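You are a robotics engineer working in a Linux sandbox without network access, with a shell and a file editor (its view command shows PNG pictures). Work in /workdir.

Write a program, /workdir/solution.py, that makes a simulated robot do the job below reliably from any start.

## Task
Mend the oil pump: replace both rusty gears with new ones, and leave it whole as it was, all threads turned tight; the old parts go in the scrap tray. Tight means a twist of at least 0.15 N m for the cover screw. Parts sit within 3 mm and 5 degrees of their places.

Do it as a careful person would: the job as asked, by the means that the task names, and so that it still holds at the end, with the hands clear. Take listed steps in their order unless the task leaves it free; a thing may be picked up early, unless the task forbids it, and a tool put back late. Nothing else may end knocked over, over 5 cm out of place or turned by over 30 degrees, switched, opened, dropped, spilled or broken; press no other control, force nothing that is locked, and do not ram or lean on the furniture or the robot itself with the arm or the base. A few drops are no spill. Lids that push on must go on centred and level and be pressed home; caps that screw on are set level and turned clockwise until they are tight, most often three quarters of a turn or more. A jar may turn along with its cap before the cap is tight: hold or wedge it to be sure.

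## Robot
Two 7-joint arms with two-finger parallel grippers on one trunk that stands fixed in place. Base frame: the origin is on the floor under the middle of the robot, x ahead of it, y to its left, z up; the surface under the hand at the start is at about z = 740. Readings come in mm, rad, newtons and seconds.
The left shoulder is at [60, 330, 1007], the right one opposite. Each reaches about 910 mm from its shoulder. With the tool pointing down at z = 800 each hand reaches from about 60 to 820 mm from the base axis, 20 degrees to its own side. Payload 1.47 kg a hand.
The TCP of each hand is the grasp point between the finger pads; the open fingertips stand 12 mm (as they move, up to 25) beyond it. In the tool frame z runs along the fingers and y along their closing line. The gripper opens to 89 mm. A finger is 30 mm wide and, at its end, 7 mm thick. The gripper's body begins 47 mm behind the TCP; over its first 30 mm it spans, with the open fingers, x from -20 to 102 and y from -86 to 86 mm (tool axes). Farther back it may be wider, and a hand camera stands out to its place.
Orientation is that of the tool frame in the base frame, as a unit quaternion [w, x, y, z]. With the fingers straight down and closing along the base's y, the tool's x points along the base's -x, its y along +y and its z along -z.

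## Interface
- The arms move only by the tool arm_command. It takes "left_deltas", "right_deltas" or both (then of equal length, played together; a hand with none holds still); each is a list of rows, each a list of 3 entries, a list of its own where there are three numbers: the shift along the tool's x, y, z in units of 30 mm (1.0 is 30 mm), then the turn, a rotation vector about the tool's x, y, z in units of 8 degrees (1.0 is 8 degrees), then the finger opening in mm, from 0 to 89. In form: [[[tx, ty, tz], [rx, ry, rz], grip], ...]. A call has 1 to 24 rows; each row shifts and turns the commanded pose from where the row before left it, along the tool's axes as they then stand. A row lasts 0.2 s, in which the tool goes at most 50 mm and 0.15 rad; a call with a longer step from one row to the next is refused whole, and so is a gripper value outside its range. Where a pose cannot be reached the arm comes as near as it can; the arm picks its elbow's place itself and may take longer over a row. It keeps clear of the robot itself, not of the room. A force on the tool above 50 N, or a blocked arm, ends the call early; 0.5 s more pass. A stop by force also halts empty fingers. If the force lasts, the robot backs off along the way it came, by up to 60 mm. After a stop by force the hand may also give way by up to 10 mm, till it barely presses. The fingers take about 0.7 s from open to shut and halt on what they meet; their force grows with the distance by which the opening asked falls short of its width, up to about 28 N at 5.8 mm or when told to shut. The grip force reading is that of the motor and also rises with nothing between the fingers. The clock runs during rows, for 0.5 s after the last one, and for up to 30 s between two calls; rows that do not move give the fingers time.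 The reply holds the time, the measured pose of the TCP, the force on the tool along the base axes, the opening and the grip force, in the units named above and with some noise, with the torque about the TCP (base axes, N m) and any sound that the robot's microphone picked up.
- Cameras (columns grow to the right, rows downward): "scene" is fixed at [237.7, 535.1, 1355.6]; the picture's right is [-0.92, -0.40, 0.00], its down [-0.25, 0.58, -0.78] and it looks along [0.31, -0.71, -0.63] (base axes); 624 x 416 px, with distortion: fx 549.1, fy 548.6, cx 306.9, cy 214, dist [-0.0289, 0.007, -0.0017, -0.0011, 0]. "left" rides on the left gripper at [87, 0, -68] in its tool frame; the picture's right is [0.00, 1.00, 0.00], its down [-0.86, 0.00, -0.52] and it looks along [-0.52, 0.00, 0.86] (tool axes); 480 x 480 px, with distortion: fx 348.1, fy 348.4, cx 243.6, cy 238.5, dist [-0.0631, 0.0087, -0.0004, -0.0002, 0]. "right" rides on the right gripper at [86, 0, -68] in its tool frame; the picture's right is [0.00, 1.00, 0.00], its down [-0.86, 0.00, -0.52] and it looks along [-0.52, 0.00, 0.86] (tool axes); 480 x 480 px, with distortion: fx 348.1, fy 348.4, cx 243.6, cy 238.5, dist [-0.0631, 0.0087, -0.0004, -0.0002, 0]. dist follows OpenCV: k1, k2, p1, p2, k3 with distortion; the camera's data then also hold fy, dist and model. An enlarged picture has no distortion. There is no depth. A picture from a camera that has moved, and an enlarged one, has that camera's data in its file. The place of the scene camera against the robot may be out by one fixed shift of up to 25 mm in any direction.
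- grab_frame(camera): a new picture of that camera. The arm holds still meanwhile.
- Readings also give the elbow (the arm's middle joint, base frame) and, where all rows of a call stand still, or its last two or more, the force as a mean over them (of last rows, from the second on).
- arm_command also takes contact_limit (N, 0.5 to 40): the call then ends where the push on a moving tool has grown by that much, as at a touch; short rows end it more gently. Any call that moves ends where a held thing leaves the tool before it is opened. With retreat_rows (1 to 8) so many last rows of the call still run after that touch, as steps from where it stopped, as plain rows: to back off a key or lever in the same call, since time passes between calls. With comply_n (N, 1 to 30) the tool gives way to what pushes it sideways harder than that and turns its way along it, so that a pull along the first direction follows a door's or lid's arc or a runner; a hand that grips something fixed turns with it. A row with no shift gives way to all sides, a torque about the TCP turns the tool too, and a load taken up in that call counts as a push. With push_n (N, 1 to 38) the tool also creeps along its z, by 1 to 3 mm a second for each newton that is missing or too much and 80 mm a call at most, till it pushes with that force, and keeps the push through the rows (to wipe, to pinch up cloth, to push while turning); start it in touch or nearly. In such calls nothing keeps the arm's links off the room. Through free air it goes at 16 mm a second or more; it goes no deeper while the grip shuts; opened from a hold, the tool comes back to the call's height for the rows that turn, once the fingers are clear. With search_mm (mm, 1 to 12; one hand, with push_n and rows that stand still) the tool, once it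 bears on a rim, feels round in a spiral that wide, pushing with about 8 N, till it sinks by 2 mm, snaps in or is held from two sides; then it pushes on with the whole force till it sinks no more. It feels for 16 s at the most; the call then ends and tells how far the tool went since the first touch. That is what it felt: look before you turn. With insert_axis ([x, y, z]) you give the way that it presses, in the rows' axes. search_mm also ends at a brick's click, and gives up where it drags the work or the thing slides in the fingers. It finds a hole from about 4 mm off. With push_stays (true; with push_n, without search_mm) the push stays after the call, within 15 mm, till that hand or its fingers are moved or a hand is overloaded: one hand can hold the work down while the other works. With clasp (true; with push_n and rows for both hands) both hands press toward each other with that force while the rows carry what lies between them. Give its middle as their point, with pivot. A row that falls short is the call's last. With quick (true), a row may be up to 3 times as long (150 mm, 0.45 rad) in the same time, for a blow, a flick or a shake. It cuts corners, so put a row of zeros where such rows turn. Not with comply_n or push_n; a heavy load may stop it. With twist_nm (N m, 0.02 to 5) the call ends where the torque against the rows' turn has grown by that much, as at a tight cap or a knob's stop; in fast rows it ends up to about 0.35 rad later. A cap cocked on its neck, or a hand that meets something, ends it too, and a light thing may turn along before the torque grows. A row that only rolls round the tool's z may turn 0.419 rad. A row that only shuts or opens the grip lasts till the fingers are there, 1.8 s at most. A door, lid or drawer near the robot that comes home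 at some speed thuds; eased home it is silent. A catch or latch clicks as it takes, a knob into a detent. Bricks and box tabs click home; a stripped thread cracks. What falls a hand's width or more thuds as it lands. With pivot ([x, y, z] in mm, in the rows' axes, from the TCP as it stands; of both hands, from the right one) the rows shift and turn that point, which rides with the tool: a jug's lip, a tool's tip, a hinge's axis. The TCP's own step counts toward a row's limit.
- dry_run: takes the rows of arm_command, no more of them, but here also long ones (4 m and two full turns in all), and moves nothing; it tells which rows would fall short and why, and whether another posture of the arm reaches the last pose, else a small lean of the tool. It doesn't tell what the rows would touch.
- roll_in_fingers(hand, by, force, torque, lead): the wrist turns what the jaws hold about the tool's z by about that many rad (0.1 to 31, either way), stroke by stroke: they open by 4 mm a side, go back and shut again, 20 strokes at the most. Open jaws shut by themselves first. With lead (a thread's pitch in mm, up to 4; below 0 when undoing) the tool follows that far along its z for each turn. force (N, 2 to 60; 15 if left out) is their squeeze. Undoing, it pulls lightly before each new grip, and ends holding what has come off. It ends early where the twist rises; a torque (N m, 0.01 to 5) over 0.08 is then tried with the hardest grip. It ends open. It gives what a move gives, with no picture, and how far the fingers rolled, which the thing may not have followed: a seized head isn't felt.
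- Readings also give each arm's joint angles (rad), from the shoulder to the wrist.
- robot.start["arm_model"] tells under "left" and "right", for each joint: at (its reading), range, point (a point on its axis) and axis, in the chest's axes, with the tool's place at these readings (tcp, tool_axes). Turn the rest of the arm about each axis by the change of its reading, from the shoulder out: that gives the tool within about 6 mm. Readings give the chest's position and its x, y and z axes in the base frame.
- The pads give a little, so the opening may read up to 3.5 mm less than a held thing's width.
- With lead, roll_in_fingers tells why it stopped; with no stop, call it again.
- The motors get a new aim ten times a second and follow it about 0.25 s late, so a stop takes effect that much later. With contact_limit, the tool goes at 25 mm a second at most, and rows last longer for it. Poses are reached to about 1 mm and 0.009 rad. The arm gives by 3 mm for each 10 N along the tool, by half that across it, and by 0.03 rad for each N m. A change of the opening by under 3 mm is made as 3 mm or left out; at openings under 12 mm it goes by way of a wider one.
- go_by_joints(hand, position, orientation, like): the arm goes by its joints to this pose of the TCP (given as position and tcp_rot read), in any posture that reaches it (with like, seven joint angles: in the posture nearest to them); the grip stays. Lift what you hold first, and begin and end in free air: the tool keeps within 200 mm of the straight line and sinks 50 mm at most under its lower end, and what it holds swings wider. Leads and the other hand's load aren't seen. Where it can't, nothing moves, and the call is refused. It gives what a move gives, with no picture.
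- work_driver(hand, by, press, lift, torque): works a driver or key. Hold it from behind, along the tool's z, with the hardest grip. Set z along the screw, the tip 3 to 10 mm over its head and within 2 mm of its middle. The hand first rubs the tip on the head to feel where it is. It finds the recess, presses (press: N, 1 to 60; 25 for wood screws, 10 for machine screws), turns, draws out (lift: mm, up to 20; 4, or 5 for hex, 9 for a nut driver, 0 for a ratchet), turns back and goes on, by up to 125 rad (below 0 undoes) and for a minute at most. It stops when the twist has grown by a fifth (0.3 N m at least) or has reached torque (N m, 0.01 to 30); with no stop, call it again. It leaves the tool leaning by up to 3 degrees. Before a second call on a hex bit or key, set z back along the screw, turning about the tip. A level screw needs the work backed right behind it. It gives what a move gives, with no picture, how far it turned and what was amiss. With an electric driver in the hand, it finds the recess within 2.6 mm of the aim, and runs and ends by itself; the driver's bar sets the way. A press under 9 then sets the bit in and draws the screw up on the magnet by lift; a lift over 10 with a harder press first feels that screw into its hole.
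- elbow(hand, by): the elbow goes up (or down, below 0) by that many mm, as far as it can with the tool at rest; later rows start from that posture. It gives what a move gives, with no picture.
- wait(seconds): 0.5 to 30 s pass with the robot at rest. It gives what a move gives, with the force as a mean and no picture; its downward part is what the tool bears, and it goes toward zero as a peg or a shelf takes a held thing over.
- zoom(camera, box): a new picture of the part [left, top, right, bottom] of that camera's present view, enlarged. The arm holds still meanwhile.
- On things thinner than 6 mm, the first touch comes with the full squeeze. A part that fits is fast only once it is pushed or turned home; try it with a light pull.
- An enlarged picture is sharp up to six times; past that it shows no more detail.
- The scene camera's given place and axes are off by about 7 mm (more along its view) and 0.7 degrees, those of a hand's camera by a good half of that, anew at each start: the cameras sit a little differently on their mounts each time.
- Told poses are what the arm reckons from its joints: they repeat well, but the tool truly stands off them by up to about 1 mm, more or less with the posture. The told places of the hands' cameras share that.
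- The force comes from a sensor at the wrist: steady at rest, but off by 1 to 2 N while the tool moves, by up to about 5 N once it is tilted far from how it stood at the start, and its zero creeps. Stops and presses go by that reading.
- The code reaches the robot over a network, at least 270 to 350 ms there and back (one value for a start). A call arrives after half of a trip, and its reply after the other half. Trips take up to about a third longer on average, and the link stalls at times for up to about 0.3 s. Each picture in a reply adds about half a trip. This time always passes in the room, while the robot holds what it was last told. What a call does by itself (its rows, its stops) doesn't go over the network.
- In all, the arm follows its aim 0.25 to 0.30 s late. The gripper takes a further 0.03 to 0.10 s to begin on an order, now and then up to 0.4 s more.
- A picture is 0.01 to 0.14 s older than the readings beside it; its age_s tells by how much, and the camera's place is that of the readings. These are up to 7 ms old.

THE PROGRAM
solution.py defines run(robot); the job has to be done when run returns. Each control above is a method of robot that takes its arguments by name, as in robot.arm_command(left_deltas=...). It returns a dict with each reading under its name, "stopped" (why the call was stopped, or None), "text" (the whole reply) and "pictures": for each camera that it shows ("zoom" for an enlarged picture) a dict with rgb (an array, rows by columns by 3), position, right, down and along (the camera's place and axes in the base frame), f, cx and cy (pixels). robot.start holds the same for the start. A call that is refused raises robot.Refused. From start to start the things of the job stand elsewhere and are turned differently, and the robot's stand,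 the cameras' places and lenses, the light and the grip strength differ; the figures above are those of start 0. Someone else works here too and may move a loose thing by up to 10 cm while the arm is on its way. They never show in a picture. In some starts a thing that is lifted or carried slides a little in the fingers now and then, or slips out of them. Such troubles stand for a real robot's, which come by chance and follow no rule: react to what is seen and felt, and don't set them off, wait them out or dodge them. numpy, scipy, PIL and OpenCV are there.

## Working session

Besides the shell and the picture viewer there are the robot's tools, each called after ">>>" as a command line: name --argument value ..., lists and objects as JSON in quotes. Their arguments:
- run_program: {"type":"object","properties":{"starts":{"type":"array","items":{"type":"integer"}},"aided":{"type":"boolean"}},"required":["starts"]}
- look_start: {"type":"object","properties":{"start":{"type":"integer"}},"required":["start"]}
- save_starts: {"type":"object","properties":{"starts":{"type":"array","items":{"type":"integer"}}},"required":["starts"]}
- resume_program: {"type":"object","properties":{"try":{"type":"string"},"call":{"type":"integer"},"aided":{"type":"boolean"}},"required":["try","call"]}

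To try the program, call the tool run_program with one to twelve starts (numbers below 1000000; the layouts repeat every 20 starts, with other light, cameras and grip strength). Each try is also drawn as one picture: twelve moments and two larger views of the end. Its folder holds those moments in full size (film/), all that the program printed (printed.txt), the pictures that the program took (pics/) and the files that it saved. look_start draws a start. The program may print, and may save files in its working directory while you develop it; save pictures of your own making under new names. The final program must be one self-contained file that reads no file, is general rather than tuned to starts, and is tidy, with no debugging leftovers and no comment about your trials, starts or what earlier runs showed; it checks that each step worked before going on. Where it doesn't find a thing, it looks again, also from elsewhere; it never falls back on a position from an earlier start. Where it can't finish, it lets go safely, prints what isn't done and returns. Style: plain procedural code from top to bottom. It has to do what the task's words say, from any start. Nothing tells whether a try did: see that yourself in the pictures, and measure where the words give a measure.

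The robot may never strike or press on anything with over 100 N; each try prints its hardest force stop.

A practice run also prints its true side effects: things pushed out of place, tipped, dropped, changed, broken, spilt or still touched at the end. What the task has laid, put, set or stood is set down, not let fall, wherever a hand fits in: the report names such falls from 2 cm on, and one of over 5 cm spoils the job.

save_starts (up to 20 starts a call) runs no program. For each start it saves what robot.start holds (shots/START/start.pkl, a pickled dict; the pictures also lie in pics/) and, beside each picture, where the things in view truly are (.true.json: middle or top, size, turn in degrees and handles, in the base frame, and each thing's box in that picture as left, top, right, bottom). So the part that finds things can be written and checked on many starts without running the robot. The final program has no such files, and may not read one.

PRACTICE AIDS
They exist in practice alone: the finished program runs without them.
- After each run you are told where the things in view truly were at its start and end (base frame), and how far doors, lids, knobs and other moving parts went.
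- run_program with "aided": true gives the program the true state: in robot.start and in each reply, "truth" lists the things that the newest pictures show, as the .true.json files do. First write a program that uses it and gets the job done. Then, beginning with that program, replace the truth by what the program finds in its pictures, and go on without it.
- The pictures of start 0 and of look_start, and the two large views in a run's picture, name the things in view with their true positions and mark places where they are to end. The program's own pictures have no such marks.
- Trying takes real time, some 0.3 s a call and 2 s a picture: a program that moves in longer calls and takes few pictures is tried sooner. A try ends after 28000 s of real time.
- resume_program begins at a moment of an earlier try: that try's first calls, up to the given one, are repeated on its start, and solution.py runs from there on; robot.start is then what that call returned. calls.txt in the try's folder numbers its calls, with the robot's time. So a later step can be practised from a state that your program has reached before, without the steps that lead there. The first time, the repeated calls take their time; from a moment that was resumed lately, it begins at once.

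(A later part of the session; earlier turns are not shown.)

```bash
cd /workdir && cat src/f_handling.py
```

```text
# ---------------------------------------------------------------- keeping track of things

def pump_point(x, z):
    return placed(things['pump'], [x, 0, z])


def place_pump(pose):
    things['pump'] = pose
    things.update({name: compose(pose, seat) for name, seat in fitted.items()})


def measure_pump(picture):
    """The arm's own errors change with its posture, so the pump is measured anew before each fine move."""
    body = PUMP_COVERED if 'cover' in fitted else PUMP_PLATED if 'plate' in fitted else PUMP_OPEN
    known = at_height(things['pump'][0], TABLE), things['pump'][1]
    share, pose = match(body, [known], [past_load(picture)], 5, 1, (3, 3, 1, 0.3))
    if share < 0.3:
        raise Mishap('the pump does not look as it should')
    place_pump(pose)


def measure_hold(*pictures):
    """Measures how the held thing sits in the fingers; it may have slid, most likely downward."""
    kind, hold, pads = kind_of(state['held']), state['hold'], np.array([0, 0, 15])
    down = turn('y', heading(-pictures[0]['tool'][1][2, ::-2]))

    def slid(numbers):
        rotation = spin(numbers[3:])
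        return pads + down @ numbers[:3] + rotation @ (hold[0] - pads), rotation @ hold[1]

    def arrange(numbers):
        return compose(pictures[0]['tool'], slid(numbers)), pictures

    spreads = (2, 0.7, 5, 0.5, 2, 5 if kind == 'gear' else 1)
    near = [(0, 0), (-1.5, 0), (1.5, 0), (0, -3), (0, 3), (0, 6), (0, 9)]
    far = [(x, z) for x in range(-12, 13, 4) for z in (-4, 0, 4, 8, 12, 16)]
    results = []
    for shifts in (near, far):
        results += [fit(BODIES[kind], arrange, spreads, (2.5, 1.5, 0.8, 0.5), np.array([x, 0, z, 0, 0, 0.0])) for x, z in shifts]
        numbers, share = max(results, key=lambda result: result[1] - abs(result[0][0]) / 60 - abs(result[0][2]) / 300)
        if share > (0.6 if held_upright() else 0.7):
            break
    if share > 0.3:
        state['hold'] = slid(numbers)


def measure_loose(name, *pictures):
    """Measures the exact place of a loose thing; tells whether it still is where it was seen, else it counts as astray."""
    kind, known = kind_of(name), things[name]
    reach, step, spreads = (7, 0.8, (3, 3, 6, 1.5, 2, 2)) if kind == 'gear' else (18, 1, (3, 3, 3, 1.5))
    views = [among_things(picture, name) for picture in pictures]
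    share, pose = match(BODIES[kind], [nudged(known, [0, 0, yaw]) for yaw in (0, -4, 4)], views, reach, step, spreads)
    if share < (0.33 if kind == 'tray' else 0.45):
        state['astray'].add(name)
        return False
    things[name] = nudged(known, [*(pose[0] - known[0])[:2], spin_of(pose[1] @ known[1].T)[2]])
    return True


def confirm(name, picture):
    if not measure_loose(name, picture):
        raise Mishap(f'the {name} is no longer where it was')


def go_over(point, height):
    """Yields twice, with the hand over the point and its camera on two different sides."""
    hands = reaching(point) or [max(HANDS, key=lambda hand: arm_state(hand, hand_pose(point, 0))[0])]
    use(state['hand'] if state['hand'] in hands or state['held'] else hands[0])
    hand = state['hand']
    near_end = 1 if arm_state(hand, tool())[1] < 180 else -1
    for roll in (35, 110):
        poses = (within_reach(hand, rolled_pose(hand, at_height(point, z), near_end * roll), 12) for z in np.arange(TABLE + height, 1120, 20))
        travel(next(pose for pose in poses if pose[0][2] > 1090 or room(moving_bulks(pose, 80)) > 8), None if state['held'] else 80)
        yield


def match_key(pictures):
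    """Notes the key if it stands in its block."""
    block = things['key block'][0]
    poses = [flat_pose(*block[:2], TABLE + KEY_DEPTH, yaw) for yaw in range(-180, 0, 8)]
    share, pose = match(KEY, poses, pictures, 8, 1.5)
    if share > 0.35:
        things['key'] = at_height(pose[0], TABLE + KEY_DEPTH), pose[1]
    return share > 0.35


def sits(pose, seat):
    """Whether a part is in its place, both given in the pump's frame."""
    return length(pose[0] - seat[0]) < 2.5 and tilt_of(pose) < 4


def note_place(name, pose):
    """Notes where a thing has come to lie, a lid with its ends as they last were; a part may have dropped into its seat."""
    if name == 'plate' and tilt_of(pose) > 90:
        pose = compose(pose, (6 * UP, turn('x', 180)))
    if name in SEATS and abs(wrap(yaw_of(pose) - yaw_of(things[name]))) > 90:
        pose = compose(pose, flat_pose(0, 0, 0, 180))
    things[name] = pose
    seat = relative(things['pump'], pose)
    x, y, z = seat[0]
    in_cavity = kind_of(name) == 'gear' and np.hypot(abs(x) - SEAT_SPAN, y) < 4 and z < GEAR_SEAT + 14 and tilt_of(seat) < 10
    if in_cavity or name in SEATS and sits(seat, SEATS[name]):
        fitted[name] = seat


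def seated_gear(pictures, side):
    """Share of edges met and pose, for a gear in one of the seats."""
    poses = [compose(things['pump'], flat_pose(side * SEAT_SPAN, 0, GEAR_SEAT, yaw)) for yaw in range(0, 36, 4)]
    return match(GEAR_SEATED, poses, pictures, 2.5, 0.5, (1, 1, 5, 3))


def match_empty_seats(pictures):
    """Tries a gear in each open seat that should be empty: one that has dropped in shows only its top."""
    found = []
    for side in set(SIDES) - {np.sign(seat[0][0]) for name, seat in fitted.items() if kind_of(name) == 'gear'}:
        views = [dict(picture, screens=()) for picture in showing(pictures, pump_point(side * SEAT_SPAN, HOUSING_TOP))]
        if len(views) > 1:
            share, pose = seated_gear(views, side)
            found.append((share - 0.07, pose))
    return found


def in_tray(name):
    return name in things and (abs(local(things['tray'], things[name][0])) < [56, 51, 40]).all()


def inspect(name, point, reach):
    """Looks from two sides for a thing within reach of the point, at rest on the bench or else tumbled anyhow."""
    kind, point = kind_of(name), at_height(point, TABLE + 22)
    radius = reach + (24 if kind == 'gear' else 60)
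    pictures = [among_things(look(around(point, radius)), name) for _ in go_over(point, 92 + radius)]
    spots, rises = [point], range(-18, 25, 6) if kind == 'gear' else range(-18, 91, 9)
    if kind == 'gear' and reach > 20:
        spots = [spot for rise in (3, 48) for spot in likely_places(pictures, metal_cue, ground(point + rise * UP, reach, 2), 18, 2)]
        reach = 20

    def hovering(pose):
        height = lowest([(BODIES[kind], pose)]) - TABLE
        return max(-height, min(height, room([(BULKS[kind], pose)], [name, 'leaflet', *state['astray']])))

    def mistaken(pose):
        mixed = len({other[:3] for other in state['astray'] if kind_of(other) == 'gear'}) > 1
        return kind == 'gear' and mixed and looks_rusty(pose, pictures[0]) != name.startswith('old')

    found = [match_resting(kind, pictures, spot, reach) for spot in spots] + (match_empty_seats(pictures) if kind == 'gear' else [])
    found = [(share, pose) for share, pose in found if not mistaken(pose)]
    for spot in spots if name in things or state['tries'] > 1 else ():
        if all(share < 0.6 for share, _ in found):
            share, pose = match_tumbled(kind, pictures, spot, reach, rises, hovering)
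            found += [(share - 0.05, pose)] if share and not mistaken(pose) else []
    share, pose = best_of(found)
    if share > 0.45:
        note_place(name, pose)
    return share > 0.45


def outlying(points):
    """How far points lie from the middle of the bench toward its edges, off which a thing might roll."""
    return (abs(points - things['pump'][0])[..., :2] - [120, 200]).clip(0).max(-1)


def look_round_for(name):
    """Searches the bench round the place where a thing was last, each time from elsewhere."""
    in_block = name == 'key' and length(things['key'][0] - things['key block'][0]) < 12
    kind, sought = kind_of(name), 'key block' if in_block else name
    centre = things[name][0] + [*[(0, 0), (0, 160), (0, -160), (-120, 0), (0, 300), (100, 0)][state['searches'] % 6], 0]
    others = [other for other in things if other not in (name, sought) and other not in state['astray']]
    pictures = [apart_from(past_load(look()), others) for _ in go_over(centre, 290)]
    cue = {'gear': metal_cue, 'plate': BRASS, 'key': RED}.get(kind)
    points = likely_places(pictures, cue, ground(at_height(centre, TABLE + 18), 220, 2), 18, 6) if cue else []
    if not cue or in_block:
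        yaws = yaw_of(things[sought]) + np.arange(-90, 90, 5)
        share, pose = discover(sought, pictures, centre) if in_block else home_in(BODIES[name], yaws, pictures, centre, 160)
        if share > 0.5 and sought != 'cover':
            things[sought] = at_height(pose[0], TABLE), pose[1]
            if not in_block or match_key(pictures):
                return True
        points += [pose[0]] * (sought == 'cover')
    return any(inspect(name, point, 16 if kind == 'gear' else 50) for point in [point for point in points if outlying(point) < 160][:3])


def seek(name):
    """Finds a thing that was moved or has slipped away: where it fell, on the pump, in the tray, or on the bench."""
    kind, last, searches = kind_of(name), things[name], state['searches']
    bulks = [(BULKS[kind], last)]
    awkward = lowest(bulks) > TABLE + KEY_DEPTH + 1 or name != 'key' and room(bulks, [name]) < 10
    place = [last[0] if awkward else None, things['pump'][0], things['tray'][0], last[0]][searches % 4]
    if not (kind in TUMBLES and place is not None and inspect(name, place, 80) or look_round_for(name)):
        state['searches'] += 1
        raise Mishap(f'the {name} is not to be seen')
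    state['astray'].discard(name)
    state['searches'] = 0


def find_strays():
    """Finds what has gone astray, and what it may have knocked; fingers that have caught it anew first put it down."""
    if not state['held'] and state['opening'] == 0 and reading('width') > 3:
        move((at_height(tool()[0], TABLE + 30), tool()[1]), 5, contact_limit=3)
        set_opening(state['release'])
    place = things[min(state['astray'])][0]
    pictures = [look() for _ in go_over(place, 260)]
    for name, pose in list(things.items()):
        loose = kind_of(name) in BODIES and name not in {*fitted, *state['astray']} and (name == 'tray' or not in_tray(name))
        if loose and length((pose[0] - place)[:2]) < 170 and showing(pictures, pose[0]):
            measure_loose(name, *showing(pictures, pose[0]))
    for name in sorted(state['astray']):
        seek(name)


# ---------------------------------------------------------------- taking and putting

def upright_grips(name):
    """The grips by which a thing can be fitted, as groups of (opening, width, tool poses), best group first."""
    kind, pose = kind_of(name), things[name]
    if tilt_of(pose) > (40 if kind in SEATS else 12):
        return []
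    if kind == 'gear':
        yaws = yaw_of(things['pump']) + np.array([0, 180]) if name in fitted else range(0, 360, 15)
        return [(28, 12, [hand_pose(placed(pose, [0, 0, 36]), yaw) for yaw in yaws])]
    if kind == 'key':
        return [(40, 16, [compose(pose, hand_pose([0, 0, 69.5], half)) for half in (0, 180)])]
    height = 26 if kind == 'cover' else 23.4 + 0.6 * (state['tries'] % 3) if name in fitted else 23 - 0.9 * (state['tries'] % 4)
    return [(opening, 54, [compose(pose, hand_pose([x, 0, height], half)) for x in shifts for half in (0, 180)])
            for opening, shifts in ((70, [0]), (64, [0]), (64, [-14, 14, -24, 24]))]


def pitches_for(hold, tilt, least=-27):
    """The pitches of the tool that bring a thing held like this to that tilt."""
    x, _, z = DOWN @ hold[1][:, 2]
    pitches = {round(wrap(side * tilt - heading([z, x])), 1) for side in SIDES}
    return [pitch for pitch in pitches if least < pitch < 52]


def tips_further(gear, grip, opening):
    """Whether the wrist can tip a gear from this grip to its next rest, with the hand clear of the bench."""
    hold = relative(grip, gear)
    for pitch in pitches_for(hold, max([rest for rest in RESTS['gear'] if rest < tilt_of(gear) - 15], default=0)):
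        pose = hand_pose([0, 0, 0], 0, pitch)
        if lowest([(hand_bulk(opening), pose)]) - lowest([(GEAR, compose(pose, hold))]) > abs(pitch) / 10 - 0.5:
            return True
    return False


def stands_key(key, grip):
    """Whether the wrist can bring the key upright from this grip."""
    return bool(pitches_for(relative(grip, key), 0, -48))


def other_grips(name):
    """Groups of grips by which a thing can be moved: the first two bring it nearer upright, later ones are for cramped places."""
    kind, pose = kind_of(name), things[name]
    tilt, axis = tilt_of(pose), pose[1][:, 2]
    across = (0, 180) if 15 < tilt < 165 else range(0, 360, 20)

    def grips(opening, width, height, shifts, yaws=across, rolls=(0,), depth=7, wanted=lambda grip: True):
        point = placed(pose, [0, 0, height])
        rotations = [spin(roll * axis) @ hand_pose(point, heading(axis) + yaw, pitch)[1]
                     for roll in rolls for yaw in yaws for pitch in range(-24, 49, 8)]
        poses = [(point + rotation @ [shift, 0, depth - fingertip(width)], rotation) for rotation in rotations for shift in shifts]
        return opening, width, list(filter(wanted, poses))

    def past_teeth(grip):
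        return gap((hand_bulk(12), grip), (TEETH, pose)) > 1

    if kind == 'gear':
        yield grips(56, 35, -2.5, [0], wanted=lambda grip: tips_further(pose, grip, 56))
        yield grips(46, 35, -2.5, (0, -6, 6), wanted=lambda grip: tips_further(pose, grip, 46))
        yield grips(46, 35, -2.5, (0, -6, 6, -11, 11))
        for height in (19, -20):
            yield grips(24, 12, height, (0, -5, 5, -10, 10), wanted=past_teeth)
        if abs(tilt - 90) < 15:
            yield grips(60, 49, 0, (0, -5, 5, -9, 9), yaws=(-90, 90))
            yield grips(46, 35, -2.5, (0, -6, 6), depth=4)
        if 15 < tilt < 165:
            yield grips(46, 35, -2.5, (0, -8, 8), rolls=(-15, 15, -30, 30, -45, 45))
            for height in (19, -20):
                yield grips(24, 12, height, (0, -10, 10), rolls=(-15, 15, -30, 30, -45, 45, -65, 65), wanted=past_teeth)
    elif kind == 'key':
        level = abs(pose[1][2, 0]) < 0.1 and 15 < tilt < 165
        for depth in (7, 4):
            yield grips(80, 64, 75.4, (10, 11.5), depth=depth, wanted=lambda grip: level and stands_key(pose, grip))
        yield grips(80, 64, 75.4, (0, -8, 8), depth=5, wanted=lambda grip: level)
        for height in (45, 30, 15):
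            yield grips(22, 6, height, (0, -10, 10), depth=4, rolls=(0, -20, 20))
    else:
        middle = 3 if kind == 'plate' else 8
        rotations = [turn('z', half) @ turn('y', pitch) @ DOWN for half in (0, 180) for pitch in range(-60, 61, 15)]
        for depth in (8, 4):
            yield 66, 54, [compose(pose, ([x, 0, middle] + rotation[:, 2] * (depth - fingertip(54)), rotation))
                           for rotation in rotations for x in (0, -18, 18) if (pose[1] @ rotation)[2, 2] < -0.75]


def choose_grip(name, hands, groups):
    """The hand, tool pose, opening and width from the first group that has room, or None."""
    for opening, width, poses in groups:
        choice = easiest(hands, poses, opening, (name, 'pump') if name in fitted else (name,))
        if choice:
            return *choice, opening, width
    return None


def righting_grip(name, hands):
    """A grip from which a lying thing can be brought nearer upright; the key only by a hand that reaches its block."""
    return choose_grip(name, hands if name == 'key' else HANDS, itertools.islice(other_grips(name), 2))


def take(name, choice):
    """Looks again from just above, grips, and lifts while feeling for resistance."""
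    if not choice:
        raise Mishap(f'no hand has room to take the {name}')
    hand, grip, opening, width = choice
    use(hand)
    planned = things[name]
    outline = corners_of(BULKS[kind_of(name)], planned)
    hover = max(30, outline[:, 2].max() + 10 - lowest(moving_bulks(grip, opening)))
    travel(raised(grip, hover), opening)
    if name in fitted:
        measure_pump(look(around(pump_point(0, HOUSING_TOP), 60)))
    else:
        confirm(name, look(outline))
    grip = compose(things[name], relative(planned, grip))
    if length((grip[0] - tool()[0])[:2]) > 1.5:
        move(raised(grip, hover))
        come_to_rest()
    trouble = 'the fingers met something on the way down'
    if not move(grip, 5, contact_limit=4) or tool()[0][2] < grip[0][2] + 2.5:
        set_opening(0)
        trouble = f"the fingers shut to {reading('width'):.0f} mm" if abs(reading('width') - width) > 5 else lift(name, opening)
    if trouble:
        set_opening(opening)
        move(raised(tool(), hover))
        if name not in fitted:
            state['astray'].add(name)
            state['failed'].append(grip)
        raise Mishap(f'could not take the {name}: {trouble}')


def lift(name, opening):
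    """Raises the gripped thing; one that resists is left where it is, and the reason is given."""
    grip, pose, seat = tool(), things.pop(name), fitted.pop(name, None)
    shift, rotation = relative(grip, pose)
    state.update(held=name, hold=(shift * [1, abs(shift[1]) > 3, 1], rotation), width=reading('width'), release=opening)
    if move(raised(grip, 36), contact_limit=10):
        move(grip, 3, contact_limit=4)
        state['held'], things[name] = None, pose
        fitted.update({name: seat} if seat else {})
        return 'it did not come up'
    return None


def drag_clear(name):
    """Presses the shut fingers on a thing that lies too close to something, and draws it toward open bench."""
    kind, pose = kind_of(name), things[name]
    middle, half = {'gear': (-2.5, 17), 'key': (75.4, 8), 'plate': (3, 3), 'cover': (16, 15)}[kind]
    top = placed(pose, [0, 0, middle]) + (half + fingertip(0)) * UP
    shift = max(circle(32, corners=12), key=lambda shift: room([(BULKS[kind], nudged(pose, shift))], [name]))
    choice = easiest(HANDS, [hand_pose(top, yaw) for yaw in range(0, 360, 15)], 0, [name])
    if not choice or lowest([(BODIES[kind], pose)]) > TABLE + 35:
        raise Mishap(f'no hand has room to take the {name}')
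    use(choice[0])
    travel(raised(choice[1], 25), 0)
    state['astray'].add(name)
    if move(raised(choice[1], -8), 4, contact_limit=5):
        play(rows_through(line(*stances(nudged(tool(), shift)), 4)), push_n=10)
    move(raised(tool(), 40))
    things[name] = nudged(pose, shift)
    seek(name)


def holding_at(pose):
    """The tool pose that puts the held thing at this pose."""
    return compose(pose, inverse(state['hold']))


def let_go():
    name, state['held'] = state['held'], None
    things[name] = compose(tool(), state['hold'])
    set_opening(state['release'])


def standing_at(point, rotation):
    """The pose with this rotation of the tool in which the held thing rests on the point."""
    thing = point, rotation @ state['hold'][1]
    return holding_at(raised(thing, point[2] - corners_of(BODIES[kind_of(state['held'])], thing)[:, 2].min()))


def rest_on(goal):
    """Lowers the held thing until it is felt to stand, and only then lets go."""
    move(raised(goal, 9))
    touched = move(raised(goal, -6), 2.5, contact_limit=3)
    if not touched or tool()[0][2] > goal[0][2] + 7:
        move(raised(goal, 40))
        state['failed'].append(goal)
        raise Mishap(f"the {state['held']} did not come to rest at the height of its place")
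    let_go()


def free_spots(hands):
    """A choice of bare places round the pump that the hand in use and one of these can reach."""
    spots = things['pump'][0] + box(range(-176, 100, 14), range(-238, 250, 14), [3])
    spots = np.array([spot for spot in spots if reaching(spot, hands) and reaching(spot, [state['hand']])])
    space = np.min([distances(BULKS[kind_of(name)], pose, spots) for name, pose in things.items()], axis=0)
    stretch = np.min([np.linalg.norm((spots - SHOULDERS[hand])[:, :2], axis=1) for hand in hands], axis=0)
    score = space.clip(0, 100) - 0.2 * (stretch - 600).clip(0) - 0.08 * np.linalg.norm(spots - tool()[0], axis=1)
    chosen = []
    for spot in spots[np.argsort(-score)[:150]]:
        if all(length(spot - other) > 25 for other in chosen):
            chosen.append(spot)
    return [at_height(spot, TABLE) for spot in chosen[:24]]


def handy(pose, hands):
    """Whether the held thing, resting at this pose, could be taken upright by one of these hands or be tipped further."""
    name, state['held'] = state['held'], None
    things[name] = pose
    groups = upright_grips(name)
    choice = choose_grip(name, hands, groups) if groups else righting_grip(name, hands)
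    state['held'] = name
    del things[name]
    return choice is not None


def resting_goal(hands):
    """The tool pose for setting the held thing down, a gear as upright as the wrist allows."""
    spots, end_to_end = free_spots(hands), abs(state['hold'][1][1, 2]) > 0.7
    for pitches in [[0]] if end_to_end else [pitches_for(state['hold'], rest) for rest in RESTS[kind_of(state['held'])]]:
        goals = [standing_at(spot, hand_pose(spot, yaw, pitch)[1]) for spot in spots for yaw in range(0, 360, 30) for pitch in pitches]
        scored = [(ease(state['hand'], raised(goal, 1), state['release']), goal) for goal in goals]
        scored = [(outlying(goal[0]) / 8 - score, goal) for score, goal in scored if score is not None]
        for _, goal in sorted(scored, key=lambda entry: entry[0])[:40]:
            if handy(compose(goal, state['hold']), hands):
                return goal
    raise Mishap(f"there is no room to set the {state['held']} down")


def put_key_in(yaws):
    """Stands the held key in its block at the handiest of these yaws; tells whether the hand can do so."""
    def goal(yaw):
        return holding_at(flat_pose(*things['key block'][0][:2], TABLE + KEY_DEPTH, yaw))

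    scores = {yaw: ease(state['hand'], raised(goal(yaw), 10), state['release'], ['key block']) for yaw in yaws}
    yaw = max((yaw for yaw in yaws if scores[yaw] is not None), key=scores.get, default=None)
    if yaw is None:
        return False
    travel(raised(goal(yaw), 50))
    picture = look(np.vstack([corners_of(KEY_BLOCK, things['key block']), corners_of(KEY, compose(tool(), state['hold']))]))
    measure_hold(picture)
    confirm('key block', picture)
    press_home(goal(yaw), 7, 4, 5 * held_upright())
    let_go()
    things['key'] = flat_pose(*things['key block'][0][:2], TABLE + KEY_DEPTH, yaw)
    return True


def set_down(hands):
    """Puts the held thing on a free spot within reach of these hands, or the key in its block."""
    name = state['held']
    if name == 'key' and put_key_in([state['key yaw'] + yaw for yaw in range(0, 360, 180 if held_upright() else 15)]):
        return
    goal = resting_goal(hands)
    spot = at_height(compose(goal, state['hold'])[0], TABLE)
    travel(raised(goal, 30))
    measure_hold(look(corners_of(BODIES[kind_of(name)], compose(tool(), state['hold']))))
    rest_on(standing_at(spot, goal[1]))
    if name in SEATS:
        things[name] = flat_pose(*things[name][0][:2], TABLE, yaw_of(things[name]))
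    elif name != 'key' and not inspect(name, spot, 16):
        state['astray'].add(name)
        raise Mishap(f'the {name} did not stay where it was put')


def empty_hand():
    if state['held']:
        set_down([state['hand']])


def stand(name, hands):
    """Regrasps a thing until it rests upright where one of these hands can take it; gives that grip."""
    if state['held'] != name:
        empty_hand()
    for _ in range(7):
        if state['held'] != name:
            choice = choose_grip(name, hands, upright_grips(name))
            if choice:
                return choice
            choice = choose_grip(name, HANDS, upright_grips(name))
            if name not in fitted:
                choice = choice or righting_grip(name, hands) or choose_grip(name, HANDS, other_grips(name))
                if not choice:
                    drag_clear(name)
                    continue
            take(name, choice)
        set_down(hands)
    raise Mishap(f'the {name} will not stand upright')


def held_upright():
    """Whether the hand has its load in the grip by which it can be fitted."""
    width = {'gear': 12, 'key': 16}.get(kind_of(state['held']), 54)
    return bool(state['hold'][1][2, 2] < -0.98 and abs(state['width'] - width) < 5)


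def fetch(name, hands):
    """Ends with the thing held upright in one of these hands."""
    if state['held'] != name or state['hand'] not in hands or not held_upright():
        take(name, stand(name, hands))


def roll_rows(degrees, step=24):
    """Rows that turn the tool anticlockwise, seen from above."""
    count = int(np.ceil(abs(degrees) / step))
    return [row(rotation=(0, 0, -degrees / count)) for _ in range(count)]


def wriggle_rows(depth, twist):
    """Rows that go down while twisting to and fro, which eases a part past its chamfer."""
    down = [row((0, 0, depth / 2))]
    return roll_rows(twist) + roll_rows(-2 * twist) + down + roll_rows(2 * twist) + roll_rows(-twist) + down


def press_home(goal, slack, force, twist):
    """Lowers the tool until it bears; where the held thing has landed on a rim, wriggles it, then tries close by."""
    def lower(target):
        move(raised(target, goal[0][2] - 8 - target[0][2]), 2.5, contact_limit=force)
        return tool()[0][2] < goal[0][2] + slack

    for shift in [(0, 0), *circle(1 + 0.4 * (state['tries'] % 3), corners=6)]:
        target = nudged(raised(goal, tool()[0][2] - goal[0][2] + (4 if any(shift) else -3)), shift)
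        move(target)
        if lower(target):
            return
        play([row((0, 0, 2))] + wriggle_rows(1.6, twist) + [row((0, 0, -3))])
        if lower(tool()):
            return
    move(raised(tool(), 30), 10)
    raise Mishap(f"the {state['held']} does not go in")
```

```bash
cd /workdir && cat src/e_motion.py; cat dev/stub.py
```

```text
# ---------------------------------------------------------------- the robot

SHOULDERS = {'left': np.array([60.0, 330.0, 1007.0]), 'right': np.array([60.0, -330.0, 1007.0])}
OUTWARD = {'left': 1, 'right': -1}
HANDS = tuple(SHOULDERS)
DOWN = np.diag([-1.0, 1.0, -1.0])

state = {}    # the robot, its latest reply, the hand in use and what that hand holds
things = {}   # name: pose, for all that is known and not in the hand
fitted = {}   # name: pose in the pump's frame, for the parts that sit in the pump


class Mishap(Exception):
    """A step did not come out as it should; the message says what was seen or felt."""


def kind_of(name):
    return 'gear' if name.startswith(('old gear', 'new gear')) else name


def call(control, **arguments):
    reply = getattr(state['robot'], control)(**arguments)
    if 'time_s' in reply:
        state.update(reply=reply, at_rest=control == 'wait')
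    return reply


def reading(name, hand=None):
    return np.array(state['reply'][f"{hand or state['hand']}_{name}"], float)


def tool(hand=None):
    position = reading('position', hand) + state['height error'][hand or state['hand']] * UP
    return position, Rotation.from_quat(np.roll(reading('tcp_rot', hand), -1)).as_matrix()


def come_to_rest():
    if not state['at_rest']:
        call('wait', seconds=0.5)


def hand_pose(position, yaw, pitch=0):
    """A tool that points down; a pitch above zero lifts the side with the camera."""
    return np.array(position, float), turn('z', yaw) @ turn('y', pitch) @ DOWN


def rolled_pose(hand, position, roll):
    """The same with the yaw counted from the arm's own direction."""
    return hand_pose(position, heading(position - SHOULDERS[hand]) + roll)


def arm_state(hand, pose):
    """The reach that the arm has to spare at this pose, and the wrist's roll, which cannot pass 0 or 360."""
    x, y, z = local(pose, SHOULDERS[hand]) + [0, 0, 247]
    return 638 - np.hypot(np.hypot(x, y) - 76, z), heading([x, y]) % 360


def wrist_bend(hand, pose):
    """About how far the tool is bent from the forearm; at zero the wrist flips over and loses much of its reach."""
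    x, y, z = local(pose, SHOULDERS[hand]) + [0, 0, 247]
    span = np.hypot(np.hypot(x, y) - 76, z)
    inner = np.arccos(np.clip((351 ** 2 + span ** 2 - 298 ** 2) / (2 * 351 * span), -1, 1))
    return 77 + np.degrees(np.arcsin(z / span) - inner)


def within_reach(hand, pose, spare=4):
    """The pose, drawn level toward the shoulder as far as needed."""
    inward = at_height(SHOULDERS[hand] - pose[0], 0)
    for _ in range(6):
        pose = pose[0] + max(0, spare - arm_state(hand, pose)[0]) * inward / length(inward), pose[1]
    return pose


def reaching(point, hands=HANDS):
    """The hands that can work straight down on this point."""
    return [hand for hand in hands if arm_state(hand, hand_pose(at_height(point, TABLE + 150), 0))[0] > 4]


def stance(pose, roll):
    """Six numbers that a move can blend: the position, the yaw as the wrist counts it, and the lean."""
    quaternion = Rotation.from_matrix(pose[1] @ DOWN).as_quat()
    yaw = 2 * heading([quaternion[3], quaternion[2]])
    about = heading(pose[0] - SHOULDERS[state['hand']]) + roll
    return np.r_[pose[0], about + wrap(yaw - about), spin_of(turn('z', -yaw) @ pose[1] @ DOWN)[:2]]


def stances(goal):
    """The stance of the hand in use, now and at the goal."""
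    roll = 180 + OUTWARD[state['hand']] * np.degrees(reading('joint angles')[6])
    return stance(tool(), roll), stance(goal, arm_state(state['hand'], goal)[1])


def line(start, end, step=40):
    """The poses of the rows from one stance to another."""
    change = end - start
    count = max(1, int(np.ceil(max(length(change[:3]) / step, (abs(change[3]) + length(change[4:])) / 8.2))))
    blends = [start + change * (i + 1) / count for i in range(count)]
    return [(blend[:3], turn('z', blend[3]) @ spin([*blend[4:], 0]) @ DOWN) for blend in blends]


def row(shift=(0, 0, 0), rotation=(0, 0, 0), opening=None):
    return [[float(mm) / 30 for mm in shift], [float(degrees) / 8 for degrees in rotation],
            float(state['opening'] if opening is None else opening)]


def rows_through(poses):
    steps = [relative(a, b) for a, b in zip([tool()] + poses, poses)]
    return [row(shift, spin_of(rotation)) for shift, rotation in steps]


def play(rows, **limits):
    """Runs rows on the hand in use; gives the reason if they were stopped."""
    for first in range(0, len(rows), 24):
        stopped = call('arm_command', **{state['hand'] + '_deltas': rows[first:first + 24]}, **limits)['stopped']
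        if state['held'] and (reading('width') < state['width'] - 6 or 'left the tool' in (stopped or '')):
            name, state['held'] = state['held'], None
            things[name] = compose(tool(), state['hold'])
            state['astray'].add(name)
            raise Mishap(f'the {name} has left the fingers')
        if stopped:
            return stopped
    return None


def move(goal, step=40, **limits):
    """Goes straight to the goal; gives the reason if it was stopped."""
    start, end = stances(goal)
    end[3] = start[3] + wrap(end[3] - start[3])
    return play(rows_through(line(start, end, step)), **limits)


def set_opening(opening):
    state['opening'] = opening
    play([row()])


def moving_bulks(pose, opening):
    bulks = [(hand_bulk(int(opening)), pose)]
    return bulks + [(BULKS[kind_of(state['held'])], compose(pose, state['hold']))] if state['held'] else bulks


def room(bulks, ignore=()):
    """The least distance from these bodies to the known things."""
    return min([gap(bulk, (BULKS[kind_of(name)], pose)) for bulk in bulks for name, pose in things.items()
                if name not in ignore], default=np.inf)


def lowest(bulks):
    return min(corners_of(*bulk)[:, 2].min() for bulk in bulks)


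def raise_elbow():
    """Rolling the wrist lets the elbow drift aside, which brings the shoulder near its limit."""
    if abs(reading('joint angles')[2]) > 0.5:
        call('elbow', hand=state['hand'], by=250)


def go_across(goal, opening=None):
    """Goes up, over and down to the goal at the lowest clear height; empty fingers take the opening on the way."""
    hand = state['hand']
    raise_elbow()
    start, end = stances(goal)
    widths = [state['width']] if state['held'] else {state['opening'], opening or state['opening']}
    for height in np.arange(min(start[2], end[2]), 1120, 12):
        corners = [start] + [np.r_[ends[:2], max(ends[2], height), ends[3:]] for ends in (start, end)] + [end]
        rise, over, fall = ([within_reach(hand, pose, 2) for pose in line(a, b)] for a, b in zip(corners, corners[1:]))
        sweep = (moving_bulks(pose, width) for pose in line(corners[1], corners[2], 25) + rise[-1:] for width in widths)
        if all(lowest(bulks) > TABLE + 12 and room(bulks) > 16 for bulks in sweep):
            break
    rise = rise + rise[-1:] if corners[1][2] > start[2] + 1 else []
    fall = over[-1:] + fall if corners[2][2] > end[2] + 1 else []
    rows = rows_through(rise + over + fall)
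    if opening is not None:
        state['opening'] = opening
        rows[len(rise):] = [[shift, rotation, float(opening)] for shift, rotation, _ in rows[len(rise):]]
    stopped = play(rows)
    if stopped:
        state['failed'].append(goal)
        raise Mishap(f'the {hand} hand was stopped on its way ({stopped})')
    raise_elbow()


def free_shoulder():
    """A shoulder that has wound half round is turned back high in the air, where the upper arm stands upright."""
    hand = state['hand']
    go_across(rolled_pose(hand, SHOULDERS[hand] + [490, 0, 60], arm_state(hand, tool())[1]))
    with contextlib.suppress(state['robot'].Refused):
        call('go_by_joints', hand=hand, position=reading('position').tolist(), orientation=reading('tcp_rot').tolist(),
             like=[0, 0, 0, *reading('joint angles')[3:].tolist()])


def travel(goal, opening=None):
    """Brings the hand to the goal in a posture that leaves the shoulder free, and checks that it got there."""
    go_across(goal, opening)
    if abs(reading('joint angles')[[0, 2]]).max() > 2:
        free_shoulder()
        go_across(goal)
    shift, rotation = relative(tool(), goal)
    if length(shift) > 8 or length(spin_of(rotation)) > 4:
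        state['failed'].append(goal)
        raise Mishap(f"the {state['hand']} hand fell short of its goal")


def park():
    outward = OUTWARD[state['hand']]
    travel(hand_pose([280, 400 * outward, 1080], 50 * outward), 60)


def use(hand):
    """One hand works at a time while the other waits aside."""
    if hand != state['hand']:
        park()
        state.update(hand=hand, opening=60)


def ease(hand, pose, opening, ignore=()):
    """How comfortable this pose is for the hand, by room, reach and turning; None where it will not do."""
    spare, roll = arm_state(hand, pose)
    spare = min(spare, arm_state(hand, raised(pose, 55))[0])
    bulks, lean = moving_bulks(pose, opening), 180 - tilt_of(pose)
    if spare < 3 or not 20 < roll < 340 or wrist_bend(hand, pose) < 10 or lowest(bulks[:1]) < TABLE + lean / 10:
        return None
    if any(length(pose[0][:2] - failed[0][:2]) < 15 and length(spin_of(pose[1].T @ failed[1])) < 12 for failed in state['failed']):
        return None
    free = room(bulks, ignore)
    if free < max(0.5, 2 - state['tries'] / 2):
        return None
    effort = abs(roll - arm_state(hand, tool(hand))[1]) / 90 + lean / 8 + 3 * (hand != state['hand'])
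    return min(free, 18) + min(spare, 30) / 5 - effort


def easiest(hands, poses, opening, ignore=()):
    """The best pair of hand and pose, or None."""
    scored = [(ease(hand, pose, opening, ignore), hand, pose) for hand in hands for pose in poses]
    best = max((entry for entry in scored if entry[0] is not None), key=lambda entry: entry[0], default=None)
    return best and best[1:]


# ---------------------------------------------------------------- looking

def axes_of(data):
    return Rotation.from_matrix(np.array([data['right'], data['down'], data['along']], float).T).as_matrix()


def lens_of(data):
    return dict(focal=np.array([data['f'], data.get('fy', data['f'])]), centre=np.array([data['cx'], data['cy']]),
                dist=data.get('dist', np.zeros(5)), frame=len(data['rgb']))


def picture_from(hand, data):
    """A hand camera's picture with its corrected place, and with the fingers left out."""
    mount = state['mounts'][hand]
    pose = tool(hand)[0], axes_of(data) @ mount[1].T
    image = data['rgb'].astype(np.float32) / 160
    picture = dict(lens_of(data), image=image, tool=pose, camera=compose(pose, mount),
                   open=np.pad(np.ones(image.shape[:2], np.float32)[2:-2, 2:-2], 2))
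    fingers = [placed(pose, solid) for solid in hand_solids(reading('width', hand))[:6]]
    return without(corrected(picture, state['corrections'][hand]), fingers, 2)


def look(points=None):
    """A picture by the hand in use, enlarged round the points if there are any."""
    hand = state['hand']
    come_to_rest()
    if points is None:
        return picture_from(hand, call('grab_frame', camera=hand)['pictures'][hand])
    view = dict(state['lenses'][hand], camera=compose(tool(), state['mounts'][hand]))
    pixels, frame = to_pixels(corrected(view, state['corrections'][hand]), points), view['frame']
    half = int(np.clip(np.ptp(pixels, axis=0).max() / 2 + 8, frame / 12, frame / 2))
    x, y = (int(np.clip(middle, half, frame - half)) for middle in (pixels.min(0) + pixels.max(0)) / 2)
    return picture_from(hand, call('zoom', camera=hand, box=[x - half, y - half, x + half, y + half])['pictures']['zoom'])


def around(point, radius):
    return point + radius * np.vstack([np.eye(3), -np.eye(3)])


def apart_from(picture, names, margin=3):
    """The picture with these things left out."""
    return without(picture, [placed(things[name], solid) for name in names for solid in BULKS[kind_of(name)]['solids']], margin)


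def past_load(picture):
    """The picture with what the hand holds left out."""
    if not state['held']:
        return picture
    kind, pose = kind_of(state['held']), compose(picture['tool'], state['hold'])
    return without(picture, [placed(pose, solid) for solid in BULKS[kind]['solids']], 4)


def among_things(picture, name):
    """The picture made ready for seeing one thing: other gears are left out, and the rest hide what is behind them."""
    others = [other for other in things if other != name and other not in state['astray']]
    gears = [other for other in others if kind_of(other) == 'gear']
    screens = [(BULKS[other], things[other]) for other in others if other not in gears]
    return dict(apart_from(past_load(picture), gears, 1), screens=screens)
# kinematic stub: tests planning and flow on the 20 layouts without pictures
import sys, glob, time, pickle, types
sys.path.insert(0, '/workdir/dev'); from lay import lay
exec(''.join(open(f).read() for f in sorted(glob.glob('/workdir/src/*.py'))))
np.set_printoptions(suppress=True, precision=1)
class Refused(Exception): pass
class Stub:
    Refused = Refused
    def __init__(s, n):
        s.start = pickle.load(open(f'/workdir/shots/{n}/start.pkl', 'rb')); s.t = 0; s.calls = 0; s.minroom = []
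        s.pose = {h: (np.array(s.start[h + '_position']), Rotation.from_quat(np.roll(s.start[h + '_tcp_rot'], -1)).as_matrix()) for h in HANDS}
        s.j7 = {h: s.start[h + '_joint angles'][6] for h in HANDS}; s.w = {h: 89 for h in HANDS}; s.obj = 0
    def reply(s, stopped=None):
        r = dict(time_s=s.t, stopped=stopped, text=''); s.calls += 1; s.t += 0.85
        for h in HANDS:
            r[h + '_position'] = s.pose[h][0].tolist(); r[h + '_tcp_rot'] = np.roll(Rotation.from_matrix(s.pose[h][1]).as_quat(), 1).tolist()
            r[h + '_width'] = s.w[h]; r[h + '_joint angles'] = [0] * 6 + [s.j7[h]]; r[h + '_wrist_torque'] = [0, 0, 0]; r[h + '_ft_force'] = [0, 0, 0]
        return r
    def wait(s, seconds): return s.reply()
    def elbow(s, **k): return s.reply()
    def arm_command(s, left_deltas=None, right_deltas=None, **k):
        h = 'left' if left_deltas else 'right'; rows = left_deltas or right_deltas
        assert 1 <= len(rows) <= 24
        for t, w, g in rows:
            t, w = np.array(t) * 30, np.array(w) * 8
            assert length(t) <= 50, t
            assert length(w) <= (24 if length(t) + length(w[:2]) == 0 else 8.59), w
            r0 = arm_state(h, s.pose[h])[1]
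            s.pose[h] = compose(s.pose[h], (t, spin(w))); s.t += max(0.2, length(t) / 25 if 'contact_limit' in k else 0)
            spare, r1 = arm_state(h, s.pose[h]); s.j7[h] += OUTWARD[h] * np.radians(wrap(r1 - r0))
            if spare < 0: print('   !! reach', spare, s.pose[h][0])
            if abs(s.j7[h]) > 3.4: print('   !! j7', s.j7[h], r1)
            s.w[h] = max(g, s.obj) if g == 0 else g
        return s.reply()
def look(points=None): state['robot'].t += 1.2
measure_pump = measure_hold = confirm = lambda *a: None
def resting_gear(point, tilt, yaw): return on_bench(GEAR, (point, turn('z', yaw) @ turn('y', tilt) @ turn('z', 18)))
def inspect(name, point, reach=0):
    [0 for _ in go_over(point, 132)]
    p = things[name]; t = min(RESTS['gear'], key=lambda r: abs(r - tilt_of(p)))
    things[name] = resting_gear(at_height(p[0], TABLE), t, heading(p[1][:, 2])); return True
def seek(name): state['astray'].discard(name); print('   dragged', name)
_take = take
def take(name, choice):
    if choice:
        state['robot'].obj = choice[3]
        if V: print('   take', name, choice[0], 'tilt %.0f' % tilt_of(things[name]), 'open', choice[2], 'lean %.0f' % (180 - tilt_of(choice[1])), 'room %.1f' % room(moving_bulks(choice[1], choice[2]), (name, 'pump') if name in fitted else (name,)), 'spare %.0f' % arm_state(choice[0], choice[1])[0])
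    _take(name, choice)
def rest_on(goal):
    move(goal)
    if V: print('   put', state['held'], np.round((goal[0] - things['pump'][0])[:2]), 'lean %.0f' % (180 - tilt_of(goal)), 'room %.1f' % room(moving_bulks(goal, state['release'])), 'tilt %.0f' % tilt_of(compose(goal, state['hold'])))
    let_go()
def press_home(goal, *a): move(goal)
def settle(body, pose, *a): return 1, pose
def seated_gear(p, side): return 1, flat_pose(0, 0, 0, 0)
def undo_screw(side):
    fetch('key', [state['worker']])
    top = pump_point(side * SCREW_SPAN, 94); rotation = rolled_pose(state['hand'], top, 60)[1]
    travel((top + 18 * UP - rotation @ state['hold'][0], rotation))
    if V: print('   screw spare %.1f' % arm_state(state['hand'], tool())[0])
tighten_screw = undo_screw
def calibrate(worker): use(state['worker'] if worker else next(hand for hand in HANDS if hand != state['worker']))
def discover(name, pics, m): return 1, W[name]
def find_things(): things.update({k: v for k, v in W.items() if 'new' not in k}); state['key yaw'] = yaw_of(things['key'])
def find_new_gear(name): things[name] = W[name]; inspect(name, W[name][0])
V = int(sys.argv[1]); rng = np.random.default_rng(int(sys.argv[2]))
for n in map(int, sys.argv[3:] or range(20)):
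    L = lay(n); W = {}; g = 0; rng = np.random.default_rng(100 * int(sys.argv[2]) + n)
    for t in L:
        nm = {'pump cover': 'pump', 'hex key': 'key', 'key block': 'key block', 'gear block': 'gear block', 'scrap tray': 'tray'}.get(t['name'])
        if nm: W[nm] = flat_pose(*t['centre'][:2], TABLE + KEY_DEPTH * (nm == 'key'), t['yaw'])
        if t['name'] == 'new gear': g += 1; W['new gear %d' % g] = resting_gear(np.array([*t['centre'][:2], TABLE]), min(RESTS['gear'], key=lambda r: abs(r - t['tilt'])), rng.uniform(0, 360))
    W.setdefault('tray', flat_pose(W['pump'][0][0] - 50, W['pump'][0][1] + 190, TABLE, -80))
    W['leaflet'] = flat_pose(W['pump'][0][0] + 178, W['pump'][0][1] - 125, TABLE, 0)
    t0 = time.time(); r = Stub(n); print('layout', n, end=' ' if not V else '\n'); run(r); print('     sim %.0f calls %d cpu %.0f' % (r.t, r.calls, time.time() - t0))
```

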